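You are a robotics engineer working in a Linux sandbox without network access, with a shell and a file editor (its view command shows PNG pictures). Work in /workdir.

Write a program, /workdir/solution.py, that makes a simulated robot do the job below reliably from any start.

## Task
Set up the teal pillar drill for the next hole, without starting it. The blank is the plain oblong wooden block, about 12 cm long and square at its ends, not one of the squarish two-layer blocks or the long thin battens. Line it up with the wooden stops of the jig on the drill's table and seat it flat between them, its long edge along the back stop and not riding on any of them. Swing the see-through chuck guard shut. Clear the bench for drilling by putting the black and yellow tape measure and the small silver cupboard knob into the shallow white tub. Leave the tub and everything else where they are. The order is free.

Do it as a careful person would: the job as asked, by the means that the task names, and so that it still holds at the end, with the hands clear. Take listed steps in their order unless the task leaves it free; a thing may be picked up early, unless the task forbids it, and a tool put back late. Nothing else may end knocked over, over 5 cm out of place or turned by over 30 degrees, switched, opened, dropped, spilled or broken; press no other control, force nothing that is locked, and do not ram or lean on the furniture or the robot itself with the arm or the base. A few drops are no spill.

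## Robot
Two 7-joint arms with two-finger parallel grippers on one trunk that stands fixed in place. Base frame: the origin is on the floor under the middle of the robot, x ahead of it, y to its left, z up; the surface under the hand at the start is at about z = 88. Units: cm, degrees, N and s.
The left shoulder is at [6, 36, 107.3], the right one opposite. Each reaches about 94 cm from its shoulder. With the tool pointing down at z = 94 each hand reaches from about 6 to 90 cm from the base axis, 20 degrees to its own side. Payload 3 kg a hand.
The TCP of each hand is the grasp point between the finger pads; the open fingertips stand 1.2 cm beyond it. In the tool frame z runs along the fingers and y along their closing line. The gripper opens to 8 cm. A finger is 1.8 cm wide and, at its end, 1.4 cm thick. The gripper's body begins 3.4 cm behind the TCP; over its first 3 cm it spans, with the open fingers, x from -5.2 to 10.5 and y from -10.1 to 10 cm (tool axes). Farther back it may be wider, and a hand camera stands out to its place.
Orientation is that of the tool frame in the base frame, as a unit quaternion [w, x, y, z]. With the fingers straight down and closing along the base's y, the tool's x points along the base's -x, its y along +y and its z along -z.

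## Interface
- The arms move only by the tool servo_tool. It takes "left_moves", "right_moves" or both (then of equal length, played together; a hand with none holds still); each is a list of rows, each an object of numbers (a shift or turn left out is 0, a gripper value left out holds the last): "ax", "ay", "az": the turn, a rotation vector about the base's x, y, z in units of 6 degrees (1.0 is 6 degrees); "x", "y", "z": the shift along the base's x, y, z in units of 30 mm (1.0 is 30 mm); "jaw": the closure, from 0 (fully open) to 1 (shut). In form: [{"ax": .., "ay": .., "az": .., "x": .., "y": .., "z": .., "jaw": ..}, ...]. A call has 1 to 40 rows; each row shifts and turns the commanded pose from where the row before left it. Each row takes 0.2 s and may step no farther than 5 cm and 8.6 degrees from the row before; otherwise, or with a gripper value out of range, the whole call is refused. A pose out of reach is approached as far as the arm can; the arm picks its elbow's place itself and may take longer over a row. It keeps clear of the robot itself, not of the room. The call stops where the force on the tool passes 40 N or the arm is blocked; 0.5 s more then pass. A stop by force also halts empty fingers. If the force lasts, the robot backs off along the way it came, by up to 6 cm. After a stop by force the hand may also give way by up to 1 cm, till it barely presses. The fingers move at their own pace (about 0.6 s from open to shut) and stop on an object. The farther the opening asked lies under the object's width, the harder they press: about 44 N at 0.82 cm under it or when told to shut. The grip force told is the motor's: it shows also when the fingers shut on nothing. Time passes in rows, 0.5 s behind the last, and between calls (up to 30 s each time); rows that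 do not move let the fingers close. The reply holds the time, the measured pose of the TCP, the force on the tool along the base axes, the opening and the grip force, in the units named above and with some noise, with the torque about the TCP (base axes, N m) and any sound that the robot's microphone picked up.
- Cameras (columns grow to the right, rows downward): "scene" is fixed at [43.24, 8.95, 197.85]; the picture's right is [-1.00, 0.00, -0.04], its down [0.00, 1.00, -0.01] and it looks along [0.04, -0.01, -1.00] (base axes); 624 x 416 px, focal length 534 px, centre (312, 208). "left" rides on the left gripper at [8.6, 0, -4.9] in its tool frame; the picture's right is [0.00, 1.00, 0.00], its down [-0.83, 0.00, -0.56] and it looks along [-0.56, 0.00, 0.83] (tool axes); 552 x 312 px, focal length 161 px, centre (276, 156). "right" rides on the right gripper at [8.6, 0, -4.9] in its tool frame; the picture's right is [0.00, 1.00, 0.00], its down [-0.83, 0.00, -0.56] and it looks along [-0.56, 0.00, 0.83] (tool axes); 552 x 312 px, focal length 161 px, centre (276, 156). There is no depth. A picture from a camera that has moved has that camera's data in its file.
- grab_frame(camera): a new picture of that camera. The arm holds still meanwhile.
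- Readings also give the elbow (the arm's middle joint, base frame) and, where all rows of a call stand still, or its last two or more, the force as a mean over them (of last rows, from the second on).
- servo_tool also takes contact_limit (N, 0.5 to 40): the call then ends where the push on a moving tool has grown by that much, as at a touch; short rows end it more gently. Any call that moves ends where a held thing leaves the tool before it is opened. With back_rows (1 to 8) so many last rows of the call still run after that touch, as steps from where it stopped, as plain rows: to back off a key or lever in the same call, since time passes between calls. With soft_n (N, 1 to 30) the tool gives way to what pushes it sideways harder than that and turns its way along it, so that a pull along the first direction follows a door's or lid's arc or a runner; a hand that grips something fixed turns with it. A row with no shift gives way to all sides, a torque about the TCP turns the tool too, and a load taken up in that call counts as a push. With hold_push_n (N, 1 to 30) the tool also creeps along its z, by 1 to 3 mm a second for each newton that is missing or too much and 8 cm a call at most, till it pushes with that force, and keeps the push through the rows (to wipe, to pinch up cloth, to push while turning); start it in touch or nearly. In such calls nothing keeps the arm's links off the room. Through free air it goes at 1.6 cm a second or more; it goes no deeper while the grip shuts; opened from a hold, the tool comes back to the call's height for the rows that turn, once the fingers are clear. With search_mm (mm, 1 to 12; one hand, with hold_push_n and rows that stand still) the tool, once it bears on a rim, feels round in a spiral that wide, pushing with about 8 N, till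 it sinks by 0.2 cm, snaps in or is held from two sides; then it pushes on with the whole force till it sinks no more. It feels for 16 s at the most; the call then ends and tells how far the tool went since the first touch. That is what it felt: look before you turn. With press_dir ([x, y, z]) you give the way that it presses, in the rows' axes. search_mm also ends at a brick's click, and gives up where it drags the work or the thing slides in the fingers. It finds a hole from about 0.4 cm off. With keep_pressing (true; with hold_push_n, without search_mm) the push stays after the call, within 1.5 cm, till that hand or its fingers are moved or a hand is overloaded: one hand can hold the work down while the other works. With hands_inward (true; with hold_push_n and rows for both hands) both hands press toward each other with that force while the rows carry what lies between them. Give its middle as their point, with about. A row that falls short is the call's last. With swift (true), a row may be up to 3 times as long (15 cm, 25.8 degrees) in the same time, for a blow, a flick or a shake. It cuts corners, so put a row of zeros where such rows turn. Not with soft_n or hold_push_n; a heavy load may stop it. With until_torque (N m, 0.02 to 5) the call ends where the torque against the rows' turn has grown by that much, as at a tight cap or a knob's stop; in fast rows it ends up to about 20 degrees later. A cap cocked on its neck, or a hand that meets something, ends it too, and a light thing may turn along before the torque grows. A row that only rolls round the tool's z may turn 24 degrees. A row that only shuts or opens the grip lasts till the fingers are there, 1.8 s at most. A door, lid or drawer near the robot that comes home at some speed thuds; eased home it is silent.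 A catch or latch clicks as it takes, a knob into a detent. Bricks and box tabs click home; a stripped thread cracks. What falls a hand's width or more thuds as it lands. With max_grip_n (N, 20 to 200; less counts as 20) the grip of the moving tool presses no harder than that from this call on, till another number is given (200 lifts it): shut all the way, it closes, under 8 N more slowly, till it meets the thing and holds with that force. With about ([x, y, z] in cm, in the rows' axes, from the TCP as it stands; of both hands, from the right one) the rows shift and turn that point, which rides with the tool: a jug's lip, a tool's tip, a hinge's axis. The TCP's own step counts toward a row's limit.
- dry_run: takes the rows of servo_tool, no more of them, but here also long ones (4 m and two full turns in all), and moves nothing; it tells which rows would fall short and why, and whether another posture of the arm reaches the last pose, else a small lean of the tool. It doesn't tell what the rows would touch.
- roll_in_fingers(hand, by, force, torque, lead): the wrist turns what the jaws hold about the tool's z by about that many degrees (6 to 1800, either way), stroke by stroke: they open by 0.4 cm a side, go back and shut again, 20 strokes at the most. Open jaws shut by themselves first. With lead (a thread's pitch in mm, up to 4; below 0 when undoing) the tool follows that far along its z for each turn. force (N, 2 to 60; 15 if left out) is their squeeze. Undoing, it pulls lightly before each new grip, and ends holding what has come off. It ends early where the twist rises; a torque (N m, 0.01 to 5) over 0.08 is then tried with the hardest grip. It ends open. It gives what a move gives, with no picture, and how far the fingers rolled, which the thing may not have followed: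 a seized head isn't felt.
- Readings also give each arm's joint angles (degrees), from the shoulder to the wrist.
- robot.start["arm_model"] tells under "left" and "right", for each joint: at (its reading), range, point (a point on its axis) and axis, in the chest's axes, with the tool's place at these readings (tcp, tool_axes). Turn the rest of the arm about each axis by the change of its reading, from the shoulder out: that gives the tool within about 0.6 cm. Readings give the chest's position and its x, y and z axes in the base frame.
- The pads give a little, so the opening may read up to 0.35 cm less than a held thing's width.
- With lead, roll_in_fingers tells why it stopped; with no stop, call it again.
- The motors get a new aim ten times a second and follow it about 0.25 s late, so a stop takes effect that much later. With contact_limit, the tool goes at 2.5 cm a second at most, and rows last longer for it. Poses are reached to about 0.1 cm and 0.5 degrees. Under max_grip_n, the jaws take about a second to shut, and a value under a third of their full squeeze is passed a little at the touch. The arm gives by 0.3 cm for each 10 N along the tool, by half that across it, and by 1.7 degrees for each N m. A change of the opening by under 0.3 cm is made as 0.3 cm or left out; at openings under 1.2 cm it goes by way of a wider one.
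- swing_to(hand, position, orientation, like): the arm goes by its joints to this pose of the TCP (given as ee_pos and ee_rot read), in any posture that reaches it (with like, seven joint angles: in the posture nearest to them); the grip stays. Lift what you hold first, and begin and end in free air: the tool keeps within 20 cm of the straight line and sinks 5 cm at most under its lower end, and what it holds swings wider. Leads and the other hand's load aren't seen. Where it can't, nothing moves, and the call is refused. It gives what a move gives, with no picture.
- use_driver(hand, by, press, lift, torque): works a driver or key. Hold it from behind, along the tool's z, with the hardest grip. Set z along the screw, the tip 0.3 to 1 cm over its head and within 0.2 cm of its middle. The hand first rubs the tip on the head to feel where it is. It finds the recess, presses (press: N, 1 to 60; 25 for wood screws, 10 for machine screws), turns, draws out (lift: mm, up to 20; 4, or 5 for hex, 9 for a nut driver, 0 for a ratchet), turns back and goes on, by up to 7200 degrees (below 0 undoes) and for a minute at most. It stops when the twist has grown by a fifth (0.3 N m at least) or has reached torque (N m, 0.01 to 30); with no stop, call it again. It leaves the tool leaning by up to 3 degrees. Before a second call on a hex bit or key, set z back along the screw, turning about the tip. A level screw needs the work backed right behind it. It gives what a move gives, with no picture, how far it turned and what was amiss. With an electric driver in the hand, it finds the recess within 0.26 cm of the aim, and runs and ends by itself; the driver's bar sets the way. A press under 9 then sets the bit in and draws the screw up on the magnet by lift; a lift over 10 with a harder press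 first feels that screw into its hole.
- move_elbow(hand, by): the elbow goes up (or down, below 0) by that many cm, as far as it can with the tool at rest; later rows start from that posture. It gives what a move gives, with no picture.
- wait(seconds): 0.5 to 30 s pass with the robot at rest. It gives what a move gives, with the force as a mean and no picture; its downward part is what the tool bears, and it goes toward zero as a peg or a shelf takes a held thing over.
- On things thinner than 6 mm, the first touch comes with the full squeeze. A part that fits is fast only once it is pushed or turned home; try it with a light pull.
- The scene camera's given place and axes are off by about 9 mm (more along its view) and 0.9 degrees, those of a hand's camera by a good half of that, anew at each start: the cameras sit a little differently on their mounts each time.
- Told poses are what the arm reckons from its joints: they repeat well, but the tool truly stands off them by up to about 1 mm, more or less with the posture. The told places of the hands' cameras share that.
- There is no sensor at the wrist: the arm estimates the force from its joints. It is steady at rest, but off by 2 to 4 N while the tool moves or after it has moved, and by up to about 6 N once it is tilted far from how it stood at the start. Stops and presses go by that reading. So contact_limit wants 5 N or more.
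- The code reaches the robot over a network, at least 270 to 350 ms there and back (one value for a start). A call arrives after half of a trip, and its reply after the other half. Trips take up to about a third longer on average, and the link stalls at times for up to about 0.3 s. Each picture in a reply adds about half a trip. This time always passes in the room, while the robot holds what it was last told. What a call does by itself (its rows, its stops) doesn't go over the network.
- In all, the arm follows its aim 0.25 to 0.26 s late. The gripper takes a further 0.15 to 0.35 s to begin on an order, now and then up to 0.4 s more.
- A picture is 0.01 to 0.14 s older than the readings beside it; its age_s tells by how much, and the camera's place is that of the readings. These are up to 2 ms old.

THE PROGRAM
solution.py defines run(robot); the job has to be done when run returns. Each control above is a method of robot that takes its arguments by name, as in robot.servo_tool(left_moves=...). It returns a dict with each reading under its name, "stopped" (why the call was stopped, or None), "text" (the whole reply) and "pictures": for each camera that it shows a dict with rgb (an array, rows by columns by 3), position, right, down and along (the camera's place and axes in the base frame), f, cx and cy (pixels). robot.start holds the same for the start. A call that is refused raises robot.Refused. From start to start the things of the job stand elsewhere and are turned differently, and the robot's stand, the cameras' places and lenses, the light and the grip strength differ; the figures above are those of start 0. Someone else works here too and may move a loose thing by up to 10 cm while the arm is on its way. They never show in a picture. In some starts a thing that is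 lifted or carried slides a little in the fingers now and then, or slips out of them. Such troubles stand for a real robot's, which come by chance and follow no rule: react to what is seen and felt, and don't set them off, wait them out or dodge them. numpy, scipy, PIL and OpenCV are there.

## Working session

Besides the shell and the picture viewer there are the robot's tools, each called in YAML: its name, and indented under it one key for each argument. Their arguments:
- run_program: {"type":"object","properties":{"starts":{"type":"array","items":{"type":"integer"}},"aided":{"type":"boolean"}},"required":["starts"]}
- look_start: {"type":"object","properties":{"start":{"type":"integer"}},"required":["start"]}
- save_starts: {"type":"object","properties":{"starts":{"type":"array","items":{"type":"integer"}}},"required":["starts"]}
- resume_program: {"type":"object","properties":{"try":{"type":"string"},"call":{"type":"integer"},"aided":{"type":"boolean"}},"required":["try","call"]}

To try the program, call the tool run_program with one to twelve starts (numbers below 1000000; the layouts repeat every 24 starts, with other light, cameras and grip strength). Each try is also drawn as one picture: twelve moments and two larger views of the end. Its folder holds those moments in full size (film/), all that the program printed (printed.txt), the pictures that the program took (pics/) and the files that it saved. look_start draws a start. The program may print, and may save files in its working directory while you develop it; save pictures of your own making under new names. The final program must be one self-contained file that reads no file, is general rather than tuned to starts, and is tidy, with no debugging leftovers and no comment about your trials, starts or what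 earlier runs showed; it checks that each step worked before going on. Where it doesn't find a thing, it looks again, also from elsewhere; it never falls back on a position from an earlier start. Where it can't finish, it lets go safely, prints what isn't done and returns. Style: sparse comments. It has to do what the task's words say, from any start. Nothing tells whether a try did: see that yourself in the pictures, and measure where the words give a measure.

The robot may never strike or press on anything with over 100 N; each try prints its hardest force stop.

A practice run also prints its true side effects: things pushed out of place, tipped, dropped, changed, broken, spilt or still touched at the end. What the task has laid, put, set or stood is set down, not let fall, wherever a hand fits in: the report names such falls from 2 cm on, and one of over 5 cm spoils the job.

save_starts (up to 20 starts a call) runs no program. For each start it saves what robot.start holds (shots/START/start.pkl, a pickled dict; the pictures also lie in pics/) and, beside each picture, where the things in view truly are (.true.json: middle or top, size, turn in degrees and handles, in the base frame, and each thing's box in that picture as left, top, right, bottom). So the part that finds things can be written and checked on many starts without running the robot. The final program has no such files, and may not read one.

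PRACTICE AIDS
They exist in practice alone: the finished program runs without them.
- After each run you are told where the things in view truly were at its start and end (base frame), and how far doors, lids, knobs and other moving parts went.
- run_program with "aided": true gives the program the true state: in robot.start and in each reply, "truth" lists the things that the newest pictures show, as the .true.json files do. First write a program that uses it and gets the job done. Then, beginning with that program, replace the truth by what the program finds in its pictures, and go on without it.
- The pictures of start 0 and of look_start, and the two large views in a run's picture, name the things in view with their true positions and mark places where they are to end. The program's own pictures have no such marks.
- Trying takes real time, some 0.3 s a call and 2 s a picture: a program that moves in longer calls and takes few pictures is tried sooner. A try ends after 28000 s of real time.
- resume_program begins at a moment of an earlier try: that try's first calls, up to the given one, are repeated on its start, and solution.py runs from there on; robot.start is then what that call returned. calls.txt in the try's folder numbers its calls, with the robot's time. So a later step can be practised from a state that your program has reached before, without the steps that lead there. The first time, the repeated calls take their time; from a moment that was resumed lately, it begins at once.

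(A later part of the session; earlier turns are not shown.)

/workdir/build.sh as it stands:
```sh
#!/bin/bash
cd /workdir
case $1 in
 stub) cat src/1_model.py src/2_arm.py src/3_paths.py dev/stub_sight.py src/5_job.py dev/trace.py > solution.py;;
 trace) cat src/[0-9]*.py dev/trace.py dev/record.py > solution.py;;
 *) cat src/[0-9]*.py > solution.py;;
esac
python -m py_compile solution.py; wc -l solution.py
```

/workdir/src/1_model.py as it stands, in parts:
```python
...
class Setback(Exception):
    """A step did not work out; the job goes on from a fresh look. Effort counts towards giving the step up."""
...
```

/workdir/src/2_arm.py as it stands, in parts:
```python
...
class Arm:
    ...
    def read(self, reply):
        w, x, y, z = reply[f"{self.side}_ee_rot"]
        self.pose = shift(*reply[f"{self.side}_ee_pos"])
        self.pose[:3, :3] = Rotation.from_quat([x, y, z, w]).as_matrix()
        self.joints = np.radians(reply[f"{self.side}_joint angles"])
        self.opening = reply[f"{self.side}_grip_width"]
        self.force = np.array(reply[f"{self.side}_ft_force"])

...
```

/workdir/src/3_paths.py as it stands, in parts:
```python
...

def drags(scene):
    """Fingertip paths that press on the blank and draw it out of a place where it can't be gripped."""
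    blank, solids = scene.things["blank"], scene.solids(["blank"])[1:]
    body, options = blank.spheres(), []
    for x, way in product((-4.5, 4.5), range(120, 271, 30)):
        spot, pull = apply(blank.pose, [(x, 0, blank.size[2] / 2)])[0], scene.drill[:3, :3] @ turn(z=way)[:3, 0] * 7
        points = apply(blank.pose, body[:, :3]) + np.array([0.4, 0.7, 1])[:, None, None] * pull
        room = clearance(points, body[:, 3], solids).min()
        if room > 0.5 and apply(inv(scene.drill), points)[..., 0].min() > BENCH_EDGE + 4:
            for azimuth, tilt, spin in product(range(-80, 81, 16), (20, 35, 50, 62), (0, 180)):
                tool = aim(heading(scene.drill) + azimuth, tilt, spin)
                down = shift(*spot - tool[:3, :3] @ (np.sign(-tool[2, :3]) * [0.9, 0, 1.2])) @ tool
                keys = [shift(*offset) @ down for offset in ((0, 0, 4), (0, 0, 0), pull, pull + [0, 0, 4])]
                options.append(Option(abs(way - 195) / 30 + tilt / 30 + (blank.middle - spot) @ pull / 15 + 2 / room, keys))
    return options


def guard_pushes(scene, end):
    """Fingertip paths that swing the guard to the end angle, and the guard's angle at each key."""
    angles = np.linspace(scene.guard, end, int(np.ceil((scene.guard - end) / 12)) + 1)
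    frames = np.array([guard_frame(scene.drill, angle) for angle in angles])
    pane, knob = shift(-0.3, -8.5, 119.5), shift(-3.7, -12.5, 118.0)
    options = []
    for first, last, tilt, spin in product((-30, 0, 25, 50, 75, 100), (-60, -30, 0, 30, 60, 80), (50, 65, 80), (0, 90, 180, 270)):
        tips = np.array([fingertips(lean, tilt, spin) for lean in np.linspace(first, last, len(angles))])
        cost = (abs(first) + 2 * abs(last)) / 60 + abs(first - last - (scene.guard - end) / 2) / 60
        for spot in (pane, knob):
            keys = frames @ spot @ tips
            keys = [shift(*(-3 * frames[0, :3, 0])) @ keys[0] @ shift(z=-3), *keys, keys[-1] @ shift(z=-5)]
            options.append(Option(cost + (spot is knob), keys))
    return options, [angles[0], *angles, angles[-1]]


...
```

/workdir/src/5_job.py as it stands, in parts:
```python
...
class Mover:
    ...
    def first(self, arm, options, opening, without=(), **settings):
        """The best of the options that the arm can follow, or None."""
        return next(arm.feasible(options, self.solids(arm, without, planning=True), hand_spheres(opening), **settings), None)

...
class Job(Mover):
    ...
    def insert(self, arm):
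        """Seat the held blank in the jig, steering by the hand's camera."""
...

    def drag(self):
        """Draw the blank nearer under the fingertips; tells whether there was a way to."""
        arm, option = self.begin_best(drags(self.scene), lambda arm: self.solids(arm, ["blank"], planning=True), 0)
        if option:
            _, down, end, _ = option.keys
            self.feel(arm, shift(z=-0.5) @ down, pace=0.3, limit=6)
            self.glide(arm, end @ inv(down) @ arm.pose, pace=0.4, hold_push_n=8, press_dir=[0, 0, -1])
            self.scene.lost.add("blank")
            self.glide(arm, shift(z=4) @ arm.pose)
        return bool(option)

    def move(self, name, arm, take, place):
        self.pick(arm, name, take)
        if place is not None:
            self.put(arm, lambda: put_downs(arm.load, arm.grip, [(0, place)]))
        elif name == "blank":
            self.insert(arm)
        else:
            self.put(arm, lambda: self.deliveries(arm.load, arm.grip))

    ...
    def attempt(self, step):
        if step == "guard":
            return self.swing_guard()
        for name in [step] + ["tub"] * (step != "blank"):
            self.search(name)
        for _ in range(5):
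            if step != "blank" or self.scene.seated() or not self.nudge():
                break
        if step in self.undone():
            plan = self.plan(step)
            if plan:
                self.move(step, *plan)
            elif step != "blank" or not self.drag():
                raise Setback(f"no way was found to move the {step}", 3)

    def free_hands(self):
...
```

```bash
cd /workdir && cat dev/trace.py dev/record.py dev/moved.py dev/ed.py
```

```text
import time as _time
def _trace():
    command = Mover.command
    def traced(self, control, **a):
        r = command(self, control, **a)
        arm = next((x for x in self.arms if x.side == a.get('hand') or x.side + '_moves' in a), None)
        if arm is not None and self.scene.drill is not None:
            extra = ''
            if control == 'swing_to':
                extra = f"dq {abs(np.degrees(arm.joints) - a['like']).max():.0f}"
            elif control == 'servo_tool':
                extra = f"lim {a.get('contact_limit')} rows {len(a[arm.side + '_moves'])}"
            heard = [self.robot.last.get('heard')] * ('heard' in self.robot.last) + [l for l in self.robot.last_text.split('\n') if 'sound' in l.lower() or 'hear' in l.lower()] if hasattr(self.robot, 'last_text') else ''
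            print(f"  {self.robot.n:3d} {control[:5]} {arm.side[0]} {(inv(self.scene.drill) @ arm.pose)[:3, 3].round(2)} w {arm.opening:.2f}/{self.robot.last[arm.side + '_grip_force']:.0f} F {arm.force.round(0)} {extra} {r or ''} {heard or ''}")
        return r
    Mover.command = traced
    for name in ('survey', 'search', 'let_go', 'plan', 'pick', 'put', 'insert', 'swing_guard', 'park', 'inspect', 'release', 'nudge', 'drag'):
        def wrap(f, name=name):
            def g(self, *a, **k):
                if not (name == 'park' and a[0].parked):
                    print(name, *[x.side if isinstance(x, Arm) else x for x in a if isinstance(x, (str, Arm))])
                return f(self, *a, **k)
            return g
        if hasattr(Job, name): setattr(Job, name, wrap(getattr(Job, name)))
_trace()
class _Spy:
    def __init__(s, robot): s._r = robot; s.last_text = ''; s.n = 0; s.frames = []; s.last = robot.start
    def __getattr__(s, n):
        v = getattr(s._r, n)
        if n in ('servo_tool', 'swing_to', 'wait', 'grab_frame'):
            def g(**a):
                s.n += 1
                r = v(**a); r['call'] = s.n
                if n != 'grab_frame': s.last_text = r['text']; s.last = r
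                else: s.frames.append(r)
                return r
            return g
        return v
_run = run
def run(robot):
    import builtins
    np.set_printoptions(suppress=True)
    with open('trace.txt', 'w') as log:
        def both(*a, **k):
            builtins.print(*a, file=log, flush=True)
            if a and str(a[0]).startswith(('Setback', 'Not done', 'The drill', '!')): builtins.print(*a)
        globals()['print'] = both
        _run(_Spy(robot))


import json as _json
_NAMES = {'fixing block': 'blank', 'tape measure': 'tape', 'cupboard knob': 'knob', 'shallow white tub': 'tub'}
def _record():
    log, state = [], {'replies': [], 'drill': None}
    def wrap(name, kind):
        f = getattr(Sight, name)
        def g(self, *a):
            t0 = _time.process_time()
            arms = {x.side: dict(pose=x.pose.tolist(), joints=x.joints.tolist(), opening=x.opening, load=x.load and [x.load.name, list(x.load.size)], grip=x.load and x.grip.pose.tolist()) for x in self.arms}
            self.robot.frames = [self.robot.start] if kind == 'begin' else []
            r = f(self, *a)
            replies = self.robot.frames
            T = {t['name']: t for x in replies for t in x.get('truth', [])}
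            log.append(dict(kind=kind, pics=[(x.get('call', 0), c) for x in replies for c in x['pictures']], truth=list(T.values()), arms=arms))
            with open('looks.json', 'w') as o: _json.dump(log, o)
            sc = self.scene
            if 'drill jig' in T: state['drill'] = shift(*T['drill jig']['top'][:2]) @ turn(z=T['drill jig']['yaw'] + 90)
            line = f"  [{len(log) - 1}] {kind} {''.join(c[0] for x in replies for c in x['pictures'])}"
            if sc.drill is None: print(line); return r
            if kind != 'hand': line += ' fit ' + ','.join(f'{v.report[0]:.2f}' for v in self.views)
            if state['drill'] is not None:
                e = inv(state['drill']) @ sc.drill; line += f" D{np.round([*e[:2, 3], heading(e)], 2)}"
            if kind == 'hand':
                P = a[0].pose @ inv(r); Q = inv(sc.drill) @ P
                line += f" share {self.reports['hand'][0]:.2f} step {self.reports['hand'][1].round(2)} at {Q[:3, 3].round(2)} up {Q[2, :2].round(3)}"
                if 'fixing block' in T: line += f" true {(inv(state['drill']) @ shift(*T['fixing block']['centre']))[:3, 3].round(2)} tilt {T['fixing block']['tilt']}"
            if kind == 'look':
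                bad = ''
                for n, m in _NAMES.items():
                    if m in [x.load.name for x in self.arms if x.load]: continue
                    if m in sc.lost: line += f' |{m} LOST'; continue
                    if m not in self.reports or not self.reports[m][1]: continue
                    near, best = self.reports[m]; P = sc.things[m].pose
                    line += f" |{m} a{best.agreement:.2f} w{best.weight:.1f}" + (f"*{(inv(sc.drill) @ P)[:3, 3].round(1)}" if best is not near else '')
                    if n in T:
                        e = norm(P[:3, 3] - T[n]['centre']); line += f" e{e:.1f}"
                        if e > 1.5 and len(log) > 4: bad += f" {m} off {e:.1f}"
                line += f" g{sc.guard:.0f}"
                if 'chuck guard' in T and abs(T['chuck guard']['now'] - sc.guard) > 7: bad += f" guard {sc.guard} vs {T['chuck guard']['now']}"
                if bad: print(f'! look {len(log) - 1}:' + bad)
            print(line, f'{_time.process_time() - t0:.1f}s')
            return r
        setattr(Sight, name, g)
    wrap('find_drill', 'begin'); wrap('look', 'look'); wrap('blank_in_hand', 'hand')
_record()
"""which displaced things can't be taken: python dev/moved.py name layouts..."""
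exec(open('/workdir/dev/fake.py').read().split("def trace(")[0])
name=sys.argv[1]; total=bad=0
for i in map(int,sys.argv[2:]):
    f=Fake(i); J=Job(f); J.sight.look(); J.choose_rests(); sc=J.scene; base=sc.things[name]; t=time.time(); out=[]
    for dist,ang in [(9.5,a) for a in range(0,360,30)]+[(6,a) for a in range(15,360,60)]:
        th=replace(base,pose=shift(dist*np.cos(np.radians(ang)),dist*np.sin(np.radians(ang)))@base.pose); sc.things[name]=th
        p=(inv(sc.drill)@th.pose); body=th.spheres() if name!='tub' else np.array([[*q,1.] for q in lathe([(6.7,0)],16)])
        pts=apply(th.pose,body[:,:3])
        if clearance(pts,body[:,3],sc.solids([name])[1:])<0.7 or (apply(inv(sc.drill),pts)[:,0]-body[:,3]).min()<BENCH_EDGE: continue
        total+=1; keep=dict(sc.things)
        if name!='blank':
            sc.guard=0; sc.things.pop('blank'); name!='tub' and sc.things.pop({'knob':'tape','tape':'knob'}[name])
        if name=='tub':
            res=[]
            for n in ('knob','tape'):
                x=sc.things[n]; best=9
                for arm,grip in product(J.arms,grips(x)):
                    g=J.first(arm,J.deliveries(x,grip),grip.parted,[n],origin=arm.rest,haul=.3)
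                    if g: best=min(best,g.detail)
                    if best<1.6: break
                res.append(best)
            ok=max(res)<1.6
        else:
            res=''; ways=ways_out(sc,th)
            ok=any(J.first(arm,picks(th,grip,ways),grip.opening,[name],origin=arm.rest,haul=.3) for arm,grip in product(J.arms,grips(th)))
            if not ok and name=='blank': res='D' if any(J.first(arm,drags(sc),0,['blank'],origin=arm.rest) for arm in J.arms) else ''
        sc.things=keep
        if not ok: bad+=1; out.append(f"({p[0,3]:.0f},{p[1,3]:.0f},y{heading(p):.0f}|{dist},{ang}){res}")
    print(i,'at',(inv(sc.drill)@base.pose)[:2,3].round(),*out,f'{time.time()-t:.0f}s',flush=True)
print(name,'bad',bad,'of',total)
def sub(path, old, new):
    path={'M':'src/1_model.py','A':'src/2_arm.py','P':'src/3_paths.py','S':'src/4_sight.py','J':'src/5_job.py'}.get(path,path)
    s=open('/workdir/'+path).read(); assert s.count(old)==1,(path,old,s.count(old)); open('/workdir/'+path,'w').write(s.replace(old,new))
```

```bash
cd /workdir && cp src/3_paths.py dev/paths_with_drag.py.txt && cp src/5_job.py dev/job_with_drag.py.txt && python - <<'E'
import re,sys
sys.path.insert(0,'dev'); from ed import sub
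s=open('src/3_paths.py').read()
a=s.index('def drags(scene):'); b=s.index('def guard_pushes(')
open('src/3_paths.py','w').write(s[:a]+s[b:])
s=open('src/5_job.py').read()
a=s.index('    def drag(self):'); b=s.index('    def move(self, name')
open('src/5_job.py','w').write(s[:a]+s[b:])
sub('J','''            if plan:
                self.move(step, *plan)
            elif step != "blank" or not self.drag():
                raise Setback(f"no way was found to move the {step}", 3)
''','''            if not plan:
                raise Setback(f"no way was found to move the {step}", 3)
            self.move(step, *plan)
''')
sub('dev/moved.py',"            if not ok and name=='blank': res='D' if any(J.first(arm,drags(sc),0,['blank'],origin=arm.rest) for arm in J.arms) else ''\n","")
E
./build.sh trace; cat src/4_sight.py
```

```text
1881 solution.py
# ---------------------------------------------------------------- pictures

def twist(rows):
    """Poses for rows of a shift and a rotation vector."""
    rows = np.asarray(rows, float)
    poses = np.zeros((*rows.shape[:-1], 4, 4)) + np.eye(4)
    poses[..., :3, 3] = rows[..., :3]
    poses[..., :3, :3] = Rotation.from_rotvec(rows[..., 3:].reshape(-1, 3), degrees=True).as_matrix().reshape(*rows.shape[:-1], 3, 3)
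    return poses


def untwist(pose):
    return np.concatenate(difference(np.eye(4), pose))


def ramp(values, low, high):
    return np.clip((values - low) / (high - low), 0, 1)


def colour_class(name, image, bench):
    """How much each pixel of a log image looks like a material; bench is the log colour of the bench."""
    red, green, blue = np.moveaxis(image - bench, -1, 0)
    light = (red + green + blue) / 3
    pallor = blue - red - 0.5 * np.clip(light, -0.5, 0.1)
    classes = {"teal": lambda: ramp(image[..., 1] - image[..., 0], 0.03, 0.15) * ramp(abs(image[..., 1] - image[..., 2]), 0.35, 0.2),
               "red": lambda: ramp(red - green, 0.35, 0.65) * ramp(green - blue, 0.1, -0.1),
               "yellow": lambda: ramp(green - blue - 1.5 * (red - green), 0.1, 0.25) * ramp(green - blue, -0.15, 0.0),
               "wood": lambda: ramp(pallor, 0.25, 0.1),
               "grey": lambda: ramp(pallor, 0.08, 0.22),
               "white": lambda: ramp(pallor, 0.08, 0.22) * ramp(light, -1.1, -0.6),
               "metal": lambda: np.maximum(ramp(light, -0.15, -0.55), classes["grey"]()) * ramp(red - green, -0.35, -0.22),
               "black": lambda: ramp(light, -0.2, -0.55) * ramp(np.maximum(pallor, -0.35 * light - 0.25), 0.05, 0.2) * ramp(red - green, -0.35, -0.22),
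               "tape": lambda: np.maximum(classes["black"](), classes["yellow"]())}
    return classes[name]()


@dataclass
class Part:
    """A convex part. tone is 1 if it is darker than its surroundings and -1 if lighter; slack is in cm."""
    vertices: list
    slack: float
    tone: int = 0
    creased: bool = False
    wanted: object = None


class Shape:
    """Points on the edges of convex parts, and probes that should show a colour; a probe may add the way it faces."""

    def __init__(self, parts, probes, spacing):
        rows = []
        for part in parts:
            hull = ConvexHull(part.vertices)
            for face, k in product(range(hull.nsimplex), range(3)):
                other = hull.neighbors[face, k]
                a, b = hull.points[np.delete(hull.simplices[face], k)]
                upper, lower = sorted(hull.equations[[face, other], :3], key=lambda normal: -normal[2])
                if other > face and upper @ lower < 0.9999 and (not part.wanted or part.wanted(*(a + b) / 2)):
                    count, tangent = int(np.ceil(norm(b - a) / spacing)), np.cross(upper, lower)
                    rows += [np.r_[a + (b - a) * (i + 0.5) / count, tangent / norm(tangent), upper, lower,
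                                   norm(b - a) / count, part.slack, part.tone, part.creased] for i in range(count)]
        rows = np.array(rows, np.float32)
        self.points, self.tangents, self.normals = rows[:, :3], rows[:, 3:6], rows[:, 6:12].reshape(-1, 2, 3)
        self.lengths, self.slack, self.tone, self.creased = rows[:, 12], rows[:, 13], rows[:, 14].astype(int), rows[:, 15] > 0
        self.probes = {name: np.array(points, np.float32) for name, points in probes.items()}

    def sides(self, eyes):
        """For each eye and point: whether the edge shows, and on which side the part lies."""
        heights = (self.normals * self.points[:, None]).sum(axis=-1)
        first, second = (eyes @ self.normals[:, k].T > heights[:, k] for k in (0, 1))
        return (first ^ second) | (first & self.creased), first


class View:
    COARSE = 3

    def __init__(self, camera, picture, robot):
        self.camera, self.robot = camera, robot
        self.told = shift(*picture["position"])
        self.told[:3, :3] = Rotation.from_matrix(np.transpose([picture[axis] for axis in ("right", "down", "along")])).as_matrix()
        self.pose = self.told
        self.focal, self.centre = float(picture["f"]), np.array([picture["cx"], picture["cy"]], np.float32) - 0.5
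        self.rgb = cv2.GaussianBlur(picture["rgb"].astype(np.float32), (0, 0), 0.6)
        self.image = np.log(self.rgb + 12)
        self.bench = np.log([200, 165, 115])
        self.height, self.width = self.rgb.shape[:2]
        grid = np.stack(np.meshgrid(*(np.arange(1, size + 1, self.COARSE) for size in (self.width, self.height))), axis=-1)
        self.rays = np.dstack([(grid - self.centre) / self.focal, np.ones(grid.shape[:2])]).astype(np.float32)
        self.cover = np.full(grid.shape[:2], 999, np.float32)
        self.maps = {}

    def box_depths(self, frame, boxes):
        eye = inv(frame) @ self.pose
        steps = 1 / (np.moveaxis(self.rays @ eye[:3, :3].T.astype(np.float32), -1, 0) + 1e-7)
        depths = np.full(steps.shape[1:], 999, np.float32)
        for box in boxes:
            low, high = (np.reshape(box[:6], (3, 2)).T - eye[:3, 3]).astype(np.float32)[..., None, None] * steps
            enter, leave = np.minimum(low, high).max(axis=0), np.maximum(low, high).min(axis=0)
            np.minimum(depths, enter, out=depths, where=(0 < enter) & (enter < leave))
        return depths

    def sphere_depths(self, centres, radii):
        lengths = norm(self.rays, axis=-1)
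        depths = np.full(lengths.shape, 999, np.float32)
        for centre, radius in zip(apply(inv(self.pose), centres).astype(np.float32), radii):
            if centre[2] > -radius and norm(centre) > radius + 1.5:
                along = self.rays @ centre / lengths
                inside = float(radius ** 2 - centre @ centre) + along ** 2
                np.minimum(depths, (along - np.sqrt(np.maximum(inside, 0))) / lengths, out=depths, where=(inside > 0) & (along > 0))
        return depths

    def edge_maps(self):
        """Sharp edges for 16 directions; first of any kind, then only those that get lighter that way."""
        channels = self.image @ np.float32([[0.33, 0.9, 0.5], [0.33, 0, -1], [0.33, -0.9, 0.5]])
        across, down = (cv2.Sobel(channels, -1, *order, scale=1 / 8) for order in ((1, 0), (0, 1)))
        slopes = np.array([across * np.cos(angle) + down * np.sin(angle) for angle in np.arange(8, dtype=np.float32) * np.pi / 8])
        strengths = np.sqrt(np.einsum("...k,...k", slopes, slopes))
        peaks = np.maximum([strength - 0.6 * strengths[k - 4] - cv2.GaussianBlur(strength, (0, 0), 2.5) for k, strength in enumerate(strengths)], 0)
        faint, bold = peaks / (peaks + 0.012), peaks / (peaks + 0.025)
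        return np.r_[faint, faint, bold * (slopes[..., 0] > 0), bold * (slopes[..., 0] < 0)]

    def layers(self, name):
        """The edge maps or a colour's map, widened in steps for the coarse stages of a search."""
        if name not in self.maps:
            maps = self.edge_maps() if name == "edges" else colour_class(name, self.image, self.bench)[None]
            discs = [cv2.getStructuringElement(cv2.MORPH_ELLIPSE, (size, size)) for size in (1, 3, 5, 9, 15)]
            self.maps[name] = np.array([[cv2.dilate(layer, disc) for layer in (255 * maps).astype(np.uint8)] for disc in discs])
        return self.maps[name]

    def locate(self, points, depth_slack):
        """Pixels of points in the camera's frame, and whether nothing hides them."""
        depth = np.maximum(points[..., 2], 0.1)
        pixels = points[..., :2] * (self.focal / depth)[..., None] + self.centre
        x, y = (np.clip(pixels[..., k] + 0.5, 0, size - 1).astype(np.int32) for k, size in enumerate((self.width, self.height)))
        inside = (x > 1) & (y > 1) & (x < self.width - 2) & (y < self.height - 2) & (depth > 2)
        return pixels, x, y, inside & (depth < self.cover[y // self.COARSE, x // self.COARSE] + depth_slack)

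    def levels(self, points, tolerance):
        return np.searchsorted([0.7, 1.6, 3.0, 5.5], tolerance * self.focal / np.maximum(points[..., 2], 0.1))

    def match_colours(self, shape, relative, tolerance):
        """For each colour and pose: the sum of the probes' agreement, and the number that can be seen."""
        for name, probes in shape.probes.items():
            points = apply(relative, probes[:, :3]).astype(np.float32)
            _, x, y, visible = self.locate(points, 1.0)
            if probes.shape[1] > 3:
                visible &= (probes[:, 3:] @ relative[:, :3, :3].transpose(0, 2, 1) * points).sum(axis=-1) < -0.35 * norm(points, axis=-1)
            yield (self.layers(name)[self.levels(points, tolerance), 0, y, x] * visible).sum(axis=1) / 255, visible.sum(axis=1)

    def edges(self, shape, relative):
        """A shape's edge points in the camera's frame, their outward directions in the picture, and which of them show."""
        rotations = relative[:, :3, :3].transpose(0, 2, 1).astype(np.float32)
        origins = relative[:, None, :3, 3].astype(np.float32)
        points, tangents = shape.points @ rotations + origins, shape.tangents @ rotations
        shown, side = shape.sides(-(rotations @ origins.transpose(0, 2, 1))[..., 0])
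        depth = np.maximum(points[..., 2:], 0.1)
        along = (tangents[..., :2] - points[..., :2] * tangents[..., 2:] / depth) * self.focal / depth
        return points, along[..., ::-1] * np.float32([1, -1]) * np.where(side, -1, 1).astype(np.float32)[..., None], shown

    def match(self, shape, poses, tolerance):
        """Per pose: how well the picture agrees with the shape (0 to 1), and how much of it can be seen."""
        relative = inv(self.pose) @ poses
        points, normals, shown = self.edges(shape, relative)
        _, x, y, visible = self.locate(points, 1.0)
        direction = (np.round(np.arctan2(normals[..., 1], normals[..., 0]) * (8 / np.pi)).astype(np.int32) + 8 * (shape.tone < 0)) % 16
        values = self.layers("edges")[self.levels(points, np.hypot(tolerance, shape.slack)), direction + 16 * abs(shape.tone), y, x]
        weights = shown * np.minimum(np.hypot(normals[..., 0], normals[..., 1]), 6) * shape.lengths
        seen = (weights * visible).sum(axis=1)
        agreement = (values * weights * visible).sum(axis=1) / 255 / (seen + 1e-6)
        for total, count in self.match_colours(shape, relative, tolerance * 0.7):
            agreement *= (total + 0.45) / (count + 0.6)
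        return agreement, (seen / (weights.sum(axis=1) + 1e-6)) ** 1.5 * np.sqrt(seen / (seen + 60))

    def fit(self, shape, pose, covariance, step=None):
        """Move a shape's edges onto those in the picture: the twist in its frame, its covariance and the share that fits."""
        step = np.zeros(6) if step is None else step
        prior, information = inv(covariance), np.zeros((6, 6))
        for radius in (4, 3, 2.5, 2, 1.5):
            relative = inv(self.pose) @ pose @ twist(step + 0.01 * np.eye(7, 6, -1))
            points, normals, shown = self.edges(shape, relative)
            pixels, _, _, visible = self.locate(points.astype(float), 0.8)
            use = shown[0] & visible[0] & (norm(normals[0], axis=1) > 0.3)
            if use.sum() < 8:
                return np.zeros(6), covariance, 0.0
            pixels, normals = pixels[:, use], normals[0, use] / norm(normals[0, use], axis=1, keepdims=True)
            offsets, found = self.nearest_edges(pixels[0], normals, shape.tone[use], radius)
            slopes = ((pixels[1:] - pixels[0]) * normals).sum(axis=-1).T / 0.01
            noise = np.hypot(0.4, shape.slack[use] * self.focal / points[0, use, 2])
            change = np.zeros(6)
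            for _ in range(4):
                errors = (offsets - slopes @ change) / np.maximum(noise, radius / 4)
                weights = found / (1 + errors ** 2) / (3 * noise) ** 2
                information = slopes.T * weights @ slopes
                change = np.linalg.solve(information + prior, slopes.T * weights @ offsets - prior @ step)
            step = step + change
        return step, inv(information + prior), (found & (abs(errors) < 2)).mean()

    def nearest_edges(self, pixels, normals, tones, radius):
        """How far along each normal the picture has an edge, and whether it has one."""
        stations = np.arange(-radius - 1, radius + 1.1, 0.25)
        spots = (pixels[:, None, None] + normals[:, None, None] * stations[:, None, None]
                 + normals[:, None, None, ::-1] * [1, -1] * np.arange(-1.5, 2)[:, None])
        profile = np.stack([map_coordinates(self.rgb[..., k], [spots[..., 1], spots[..., 0]], order=1, mode="nearest") for k in range(3)], axis=-1).mean(axis=2)
        change = profile[:, 6:] - profile[:, :-6]
        slope = norm(change, axis=-1) / (profile.mean(axis=(1, 2))[:, None] + 30) * (change.sum(axis=-1) * tones[:, None] >= 0)
        before, here, after, stations = slope[:, :-2], slope[:, 1:-1], slope[:, 2:], stations[4:-4]
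        merit = (here >= before) * (here > after) * (here > 0.035) * np.sqrt(here) * np.exp(-(stations / radius) ** 2)
        best = np.arange(len(pixels)), merit.argmax(axis=1)
        return stations[best[1]] + 0.125 * (before - after)[best] / np.minimum((before + after - 2 * here)[best], -1e-6), merit[best] > 0


# ---------------------------------------------------------------- shapes

def cuboid(x0, x1, y0, y1, z0, z1):
    return list(product((x0, x1), (y0, y1), (z0, z1)))


def lathe(rings, count):
    return [(radius * np.cos(angle), radius * np.sin(angle), z) for radius, z in rings for angle in np.arange(count) * 2 * np.pi / count]


def drill_shape():
    """The jig, the table, the base and the bench's edge, from the middle of the jig."""
    (x, y), top, bench = np.add(POCKET, 0.05), STOP_TOP - TABLE, BENCH - TABLE
    far_x, far_y = np.add(POCKET, STOP_WIDTH - 0.04)
    stops = ((x, far_x, -y, y), (-far_x, -x, -y, y), (-x, x, y, far_y), (-x, x, -far_y, -y))
    base = cuboid(-13.9, 22, -12.8, 12.8, bench + 0.5, bench + 3.0) + cuboid(-13.4, 22, -12.2, 12.2, bench, bench + 3.7)
    parts = [Part(cuboid(-far_x, far_x, -far_y, far_y, 0, top), 0.03, -1, True, lambda u, v, z: z > 1),
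             *(Part(cuboid(*box, 0, top), 0.03, -1, True, lambda u, v, z: z > 1 and abs(u) < x + 0.1 and abs(v) < y + 0.1) for box in stops),
             Part(cuboid(-11.85, 12.6, -10.85, 10.85, -2.5, -0.1), 0.1, 0, False, lambda u, v, z: abs(z + 1.25) > 1 and u < 10),
             Part(base, 0.2, 1, False, lambda u, v, z: u < 10 and (abs(v) < 1 or u > 0)),
             Part(cuboid(BENCH_EDGE, 30, -60, 40, bench - 4, bench), 0.1, 0, True, lambda u, v, z: z > bench - 1 and u < -30)]
    probes = {"teal": [(-13, v, bench + 3) for v in (-8, -3, 3, 8)] + [(u, v, bench + 2.5) for u in (-9, -2, 5) for v in (-11.8, 11.8)],
              "wood": [(u, v, top) for u in (-3, 3) for v in (-6, -2, 2, 6)] + [(u, v, top) for u in (-1.5, 0, 1.5) for v in (-6.8, 6.8)],
              "grey": [(u, v, 0) for u in (-9, -6, 0, 6) for v in (-9, -3, 3, 9)]}
< truncated lines 237-312 >
...eep = scale * 0.72, max(16, keep // 2)


class Sight:
    """Keeps the scene up to date, and learns from the drill's edges how the cameras really sit."""
    CAMERAS = ("right", "left", "scene")
    DOUBTS = np.r_[[0.35] * 3, [0.4] * 3, [0.35] * 3, [0.4] * 3, 0.7, 0.7, 1.3, [0.7] * 3, 2.5, 2.5, 4]

    def __init__(self, robot, scene, arms):
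        self.robot, self.scene, self.arms = robot, scene, arms
        self.random = np.random.default_rng(0)
        self.shapes = {"drill": drill_shape(), "guard": guard_shape(), "blank": blank_shape(0.5)}
        self.convincing = {"tub": 0.33, "blank": 0.44, "tape": 0.31, "knob": 0.39}
        self.state, self.covariance, self.fitted, self.views = np.zeros(21), None, set(), []

    def view(self, camera, picture=None):
        picture = picture or self.robot.grab_frame(camera=camera)["pictures"][camera]
        centres, radii = zip(*(arm.spheres(arm.joints[None], hand_spheres(arm.opening)) for arm in self.arms))
        return View(camera, picture, (np.concatenate(centres, axis=1)[0], np.concatenate(radii) + 0.35))

    def poses(self, view, state):
        """The camera's and the drill's pose in a state of three mounting errors and the drill's place."""
        first = 6 * self.CAMERAS.index(view.camera)
        return view.told @ twist(state[first:first + 6]), shift(*state[18:20]) @ turn(z=state[20])

    def find_drill(self, pictures):
        """Place the drill by its colours, then by its edges; tells whether it was found."""
        views = [self.view(camera, pictures.get(camera)) for camera in self.CAMERAS[::-1]]
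        grid = np.array(list(product(np.arange(10, 125, 2.5), np.arange(-110, 110, 2.5), range(-90, 91, 6))))
        bearing = np.degrees(np.arctan2(grid[:, 1], grid[:, 0]))
        grid = grid[(abs(bearing - grid[:, 2]) < 70) & (abs(np.hypot(grid[:, 0], grid[:, 1]) - 90) < 45)]
        landmarks = SimpleNamespace(probes={name: np.array(points) for name, points in DRILL_LANDMARKS.items()})

        def rate(poses, tolerance):
            return np.concatenate([sum(total for view in views for total, _ in view.match_colours(landmarks, inv(view.pose) @ part, 0.8 + tolerance / 2))
                                   for part in np.array_split(poses, len(poses) // 8000 + 1)])

        poses = twist(np.c_[grid[:, :2], np.zeros((len(grid), 3)), grid[:, 2]])
        best = climb(rate, poses, np.diag([1.2, 1.2, 0, 0, 0, 3]), 2.0, self.random, keep=100)
        self.report = rate(best[None], 0)[0]
        if rate(best[None], 0)[0] < 18:
            return False
        self.state[18:] = *best[:2, 3], heading(best)
        self.scene.drill = best
        self.recalibrate(views)
        return True

    def shade(self, views, without=()):
        """Mark what the robot, the fixtures and the other things hide."""
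        things = [*self.scene.things.values(), *(arm.held() for arm in self.arms if arm.load)]
        for view in views:
            depths = [view.fixed]
            for thing in things:
                if thing.name == "tub" and "tub" not in without:
                    depths.append(view.sphere_depths(apply(thing.pose, lathe([(7.4, 2.2), (7.3, 1.0), (7.2, -0.6)], 36)), [0.8] * 108))
                elif thing.name not in without:
                    depths.append(view.box_depths(thing.pose, [np.outer(thing.size, [-0.53, 0.53]).ravel()]))
            if "guard" not in without:
                depths.append(view.box_depths(guard_frame(self.scene.drill, self.scene.guard), GUARD_BOXES))
            view.cover = np.min(depths, axis=0)

    def prepare(self, view, pose):
        view.pose, drill = pose, self.scene.drill
        body = view.sphere_depths(*view.robot)
        view.fixed = np.minimum(body, cv2.dilate(view.box_depths(drill, [BENCH_BOX, *DRILL_BOXES.values(), *stop_boxes()]), np.ones((3, 3))))
        self.shade([view])
        spots = apply(inv(view.pose) @ drill, list(product(np.arange(-31, 20, 2), np.arange(-60, 38, 2), [BENCH])))
        _, x, y, visible = view.locate(spots, 1.0)
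        visible &= view.rgb[y, x, 1] < 235
        if visible.sum() > 20:
            view.bench = np.median(view.image[y[visible], x[visible]], axis=0)

    def best_fit(self, view, shape, pose, covariance):
        """Like View.fit, but from several starts if the pose is in doubt."""
        def rate(poses, tolerance):
            return evidence(shape, [view], poses, tolerance)[2]

        spread, doubt = np.linalg.cholesky(covariance), np.sqrt(np.diag(covariance)[:3].max())
        starts = [pose]
        for _ in range(int(np.clip(doubt * 4 + 0.4, 0, 4))):
            guesses = pose @ twist(self.random.normal(size=(int(1500 * max(doubt, 1)), 6)) @ spread.T * 1.2)
            starts.append(climb(rate, guesses, spread * 0.35, min(doubt * 0.6, 0.6), self.random, 50))
        fits = [view.fit(shape, pose, covariance, untwist(inv(pose) @ start)) for start in starts]
        return max(fits, key=lambda fit: rate((pose @ twist(fit[0]))[None], 0)[0] - 0.002 * fit[0] @ inv(covariance) @ fit[0])

    def align(self, view, doubt):
        """A Kalman update from the drill's edges, with this much new doubt about the camera's mount."""
        pose, own = self.scene.drill @ shift(z=TABLE), np.arange(21) // 6 == self.CAMERAS.index(view.camera)

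        def apparent(state):
            camera, drill = self.poses(view, state)
            return untwist(inv(pose) @ view.pose @ inv(camera) @ drill @ shift(z=TABLE))

        covariance = self.covariance + np.diag(own * doubt * self.DOUBTS) ** 2
        slopes = np.transpose([apparent(self.state + step) for step in 0.01 * np.eye(21)]) / 0.01
        before = slopes @ (covariance + np.diag(own * np.resize([0.1] * 3 + [0.15] * 3, 21)) ** 2) @ slopes.T + 0.05 ** 2 * np.eye(6)
        step, after, share = self.best_fit(view, self.shapes["drill"], pose, before)
        gain = covariance @ slopes.T @ inv(before)
        view.report = share, step @ inv(before) @ step, step, np.sqrt(np.diag(after))
        return SimpleNamespace(share=share * (step @ inv(before) @ step < 30), state=self.state + gain @ step,
                               covariance=covariance - gain @ (before - after) @ gain.T,
                               camera=shift(z=TABLE) @ inv(pose @ twist(step)) @ view.pose)

    def calibrate(self, view):
        """Learn from a picture, doubting its camera anew if it fits badly. The fixed camera has only one thing to tell."""
        self.prepare(view, self.poses(view, self.state)[0])
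        fit = self.align(view, 0.1)
        if fit.share < 0.8 and evidence(self.shapes["drill"], [view], (self.scene.drill @ shift(z=TABLE))[None], 0)[1] > 0.3:
            second = self.align(view, 1.0)
            if second.share > max(fit.share + 0.15, 0.88):
                fit = second
                self.fitted.discard(view.camera)
        if fit.share > 0.75 and not (view.camera == "scene" and "scene" in self.fitted):
            self.state, self.covariance = fit.state, fit.covariance
            self.scene.shift_to(self.poses(view, self.state)[1])
            self.fitted.add(view.camera)
            self.prepare(view, self.scene.drill @ fit.camera)
        return fit.share > 0.75

    def recalibrate(self, views):
        """Start afresh from these views, the clearest first."""
        self.state[:18], self.covariance, self.fitted, self.views = 0, np.diag(self.DOUBTS ** 2), set(), views
        for view in [view for view in views if not self.calibrate(view)]:
            self.calibrate(view)

    def locate(self, thing, views, poses, tolerance, keep=24, leaning=0):
        """The best place near any of these poses. A thing that has a pose stays there unless the pictures move it."""
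        shape = thing_shape(thing.name, thing.size)
        turning = 0 if thing.name == "tub" or thing.size == SIZES["knob"] else 9
        spread = block_diag(*[poses[0, :3, :3].T] * 2) * [1, 1, 0, leaning, leaning, turning] * tolerance * 0.6
        known = thing.pose is not None
        inertia = known and 0.02 / np.clip(evidence(shape, views, poses[:1], 0)[1], 0.3, 1) ** 2

        def rate(poses, tolerance):
            merit = evidence(shape, views, poses, tolerance)[2]
            if not known:
                return merit
            return merit - inertia * norm(apply(poses, thing.corners()) - apply(thing.pose, thing.corners()), axis=-1).mean(axis=1)

        best = climb(rate, self.scene.settle(thing, poses), spread, tolerance, self.random, keep, lambda poses: self.scene.settle(thing, poses))
        return Sighting(replace(thing, pose=best), *(value[0] for value in evidence(shape, views, best[None], 0.16)))

    def scan(self, name, views, avoid=None):
        """Look for a thing all over the bench, in each way that it can lie."""
        spots = np.array(list(product(np.arange(BENCH_EDGE + 0.5, 24), np.arange(-62, 38), [BENCH + 1])))
        if name != "tub":
            boxes = [*NEIGHBOUR_BOXES, (9, 33, -14, 14, 0, 200) if name == "blank" else DRILL_BOXES["base"]]
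            clutter = [prism(np.eye(4), *box) for box in boxes]
            spots = spots[(sphere_gaps(spots, 0, clutter) > 0) | self.scene.over_tub(apply(self.scene.drill, spots))]
        if avoid is not None: spots = spots[norm(spots[:, :2] - avoid[:2], axis=1) > avoid[2]]
        spots = apply(self.scene.drill, spots)
        tops = self.scene.settle(Thing(name, None, SIZES[name]), twist(np.c_[spots, 0 * spots]))[:, :3, 3]
        spots = spots[np.any([view.locate(apply(inv(view.pose), tops), 6.0)[3] for view in views], axis=0)]
        sightings = []
        for rank, (size, stance, yaws) in enumerate(STANCES[name] if len(spots) else []):
            poses = twist(np.c_[spots, 0 * spots])[:, None] @ [turn(z=yaw) @ turn(y=stance) for yaw in yaws]
            sighting = self.locate(Thing(name, None, size), views, poses.reshape(-1, 4, 4), 0.7, keep=400)
            sightings.append(replace(sighting, merit=sighting.merit - 0.04 * rank))
        return sightings

    def judge_blank(self, sighting, views):
        """From close by: whether the blank is rather propped up on something, or lies in the jig."""
        thing, best = sighting.thing, sighting
        if sighting.agreement < 0.7:
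            leaning = self.locate(thing, views, np.array([thing.pose] * 24), 1.2, leaning=9)
            body = thing.spheres()
            propped = clearance(apply(leaning.thing.pose, body[:, :3]), body[:, 3], self.scene.solids(["blank"])[1:]) < 0.6
            if propped and leaning.merit > max(self.convincing["blank"], best.merit + 0.06):
                best = leaning
        if self.scene.near_jig(thing):
            pose = self.scene.drill @ shift(z=TABLE + thing.size[2] / 2) @ turn(z=90)
            seated = self.locate(replace(thing, pose=pose), views, pose[None], 0.2)
            if seated.merit > best.merit - (0.12 if self.scene.seated() else 0.02):
                best = seated
        return best

    def follow(self, name, views):
        """Bring one thing up to date, or mark it as lost. How the blank lies in the jig shows only from close above."""
        def close(thing):
            return [view for view in views if norm(view.pose[:3, 3] - thing.middle) < 42]

        def track(views):
            slides = [shift(x) for x in ((0, -1.5, 1.5, -3, 3) if name == "blank" and not self.scene.seated() else (0,))]
            return self.locate(replace(thing, pose=levelled(thing)), views, levelled(thing) @ slides, 0.6)

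        self.shade(views, [name])
        thing, near = self.scene.things.get(name), None
        if thing and self.scene.near_jig(thing):
            views = [view for view in views if view.pose[2, 3] > STOP_TOP + 6]
        if not views:
            return
        if thing:
            near = track(close(thing))
            if near.weight < 0.45 and not (name == "blank" and self.scene.seated()):
                near = track(views)
                if norm(near.thing.middle - thing.middle) < 1 and name not in self.scene.lost and not close(thing):
                    near.thing = thing
            if near.weight < 0.25 and name not in self.scene.lost:
                return
        best = near if near and near.weight >= 0.25 else None
        if not best or best.agreement < (0.75 if name in self.scene.lost else 0.55):
            for rival in self.scan(name, views):
                if rival.merit > max(self.convincing[name], best.merit + 0.04 if best else 0):
                    best = rival
        if best and name == "blank" and close(best.thing):
            best = self.judge_blank(best, close(best.thing))
        self.reports[name] = near, best
        if best and best.agreement > 0.3:
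            self.scene.things[name] = best.thing
            if close(best.thing) or not self.scene.near_jig(best.thing):
                self.scene.lost.discard(name)
            else:
                self.scene.lost.add(name)
        elif near and near.weight >= 0.45:
            self.scene.lost.add(name)

    def follow_guard(self, views):
        self.shade(views, ["guard"])
        angles = np.r_[self.scene.guard, np.arange(0, 101)]
        agreement, weight, _ = evidence(self.shapes["guard"], views, np.array([guard_frame(self.scene.drill, angle) for angle in angles]), 0.16)
        merit = (agreement - 0.2) * weight / (weight + 0.35) - 0.001 * abs(angles - self.scene.guard)
        self.reports["guard"] = angles[merit.argmax()], merit.max(), merit[0], weight[0]
        if merit.max() > merit[0] + 0.04 and abs(angles[merit.argmax()] - angles[0]) > 6:
            self.scene.guard = angles[merit.argmax()]

    def look(self, *cameras):
        """Take pictures and bring the scene up to date."""
        for view in self.views:
            view.maps.clear()
        views = self.views = [self.view(camera) for camera in cameras]
        self.reports = {}
        for view in views:
            self.calibrate(view)
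        self.follow_guard(views)
        held = [arm.load.name for arm in self.arms if arm.load]
        for name in self.convincing:
            if name not in held:
                self.follow(name, views)

    def blank_in_hand(self, arm):
        """The tool's pose in the frame of the blank that it holds, which can slide and pivot between the pads."""
        view = self.view(arm.side)
        self.calibrate(view)
        self.shade([view], ["blank"])
        axes, pivot = arm.grip.pose[:3, :3], arm.grip.pose[:3, 3]
        spread = np.block([[axes, np.radians(np.cross(pivot, axes.T).T)], [0 * axes, axes]]) * [0.7, 0.25, 0.7, 0.6, 5, 0.6]
        step, share = np.zeros(6), 0.53
        for scale in ([0.4, 1, 0.25, 1, 0.1, 1], 1, [2.2, 1, 2.2, 1, 3, 1]):
            if share < 0.93:
                fit = self.best_fit(view, self.shapes["blank"], arm.held().pose, spread * scale @ (spread * scale).T)
                step, _, share = fit if fit[2] > share + 0.07 else (step, None, share)
        self.reports = {"hand": (share, step)}
        return inv(twist(step)) @ arm.grip.pose
```

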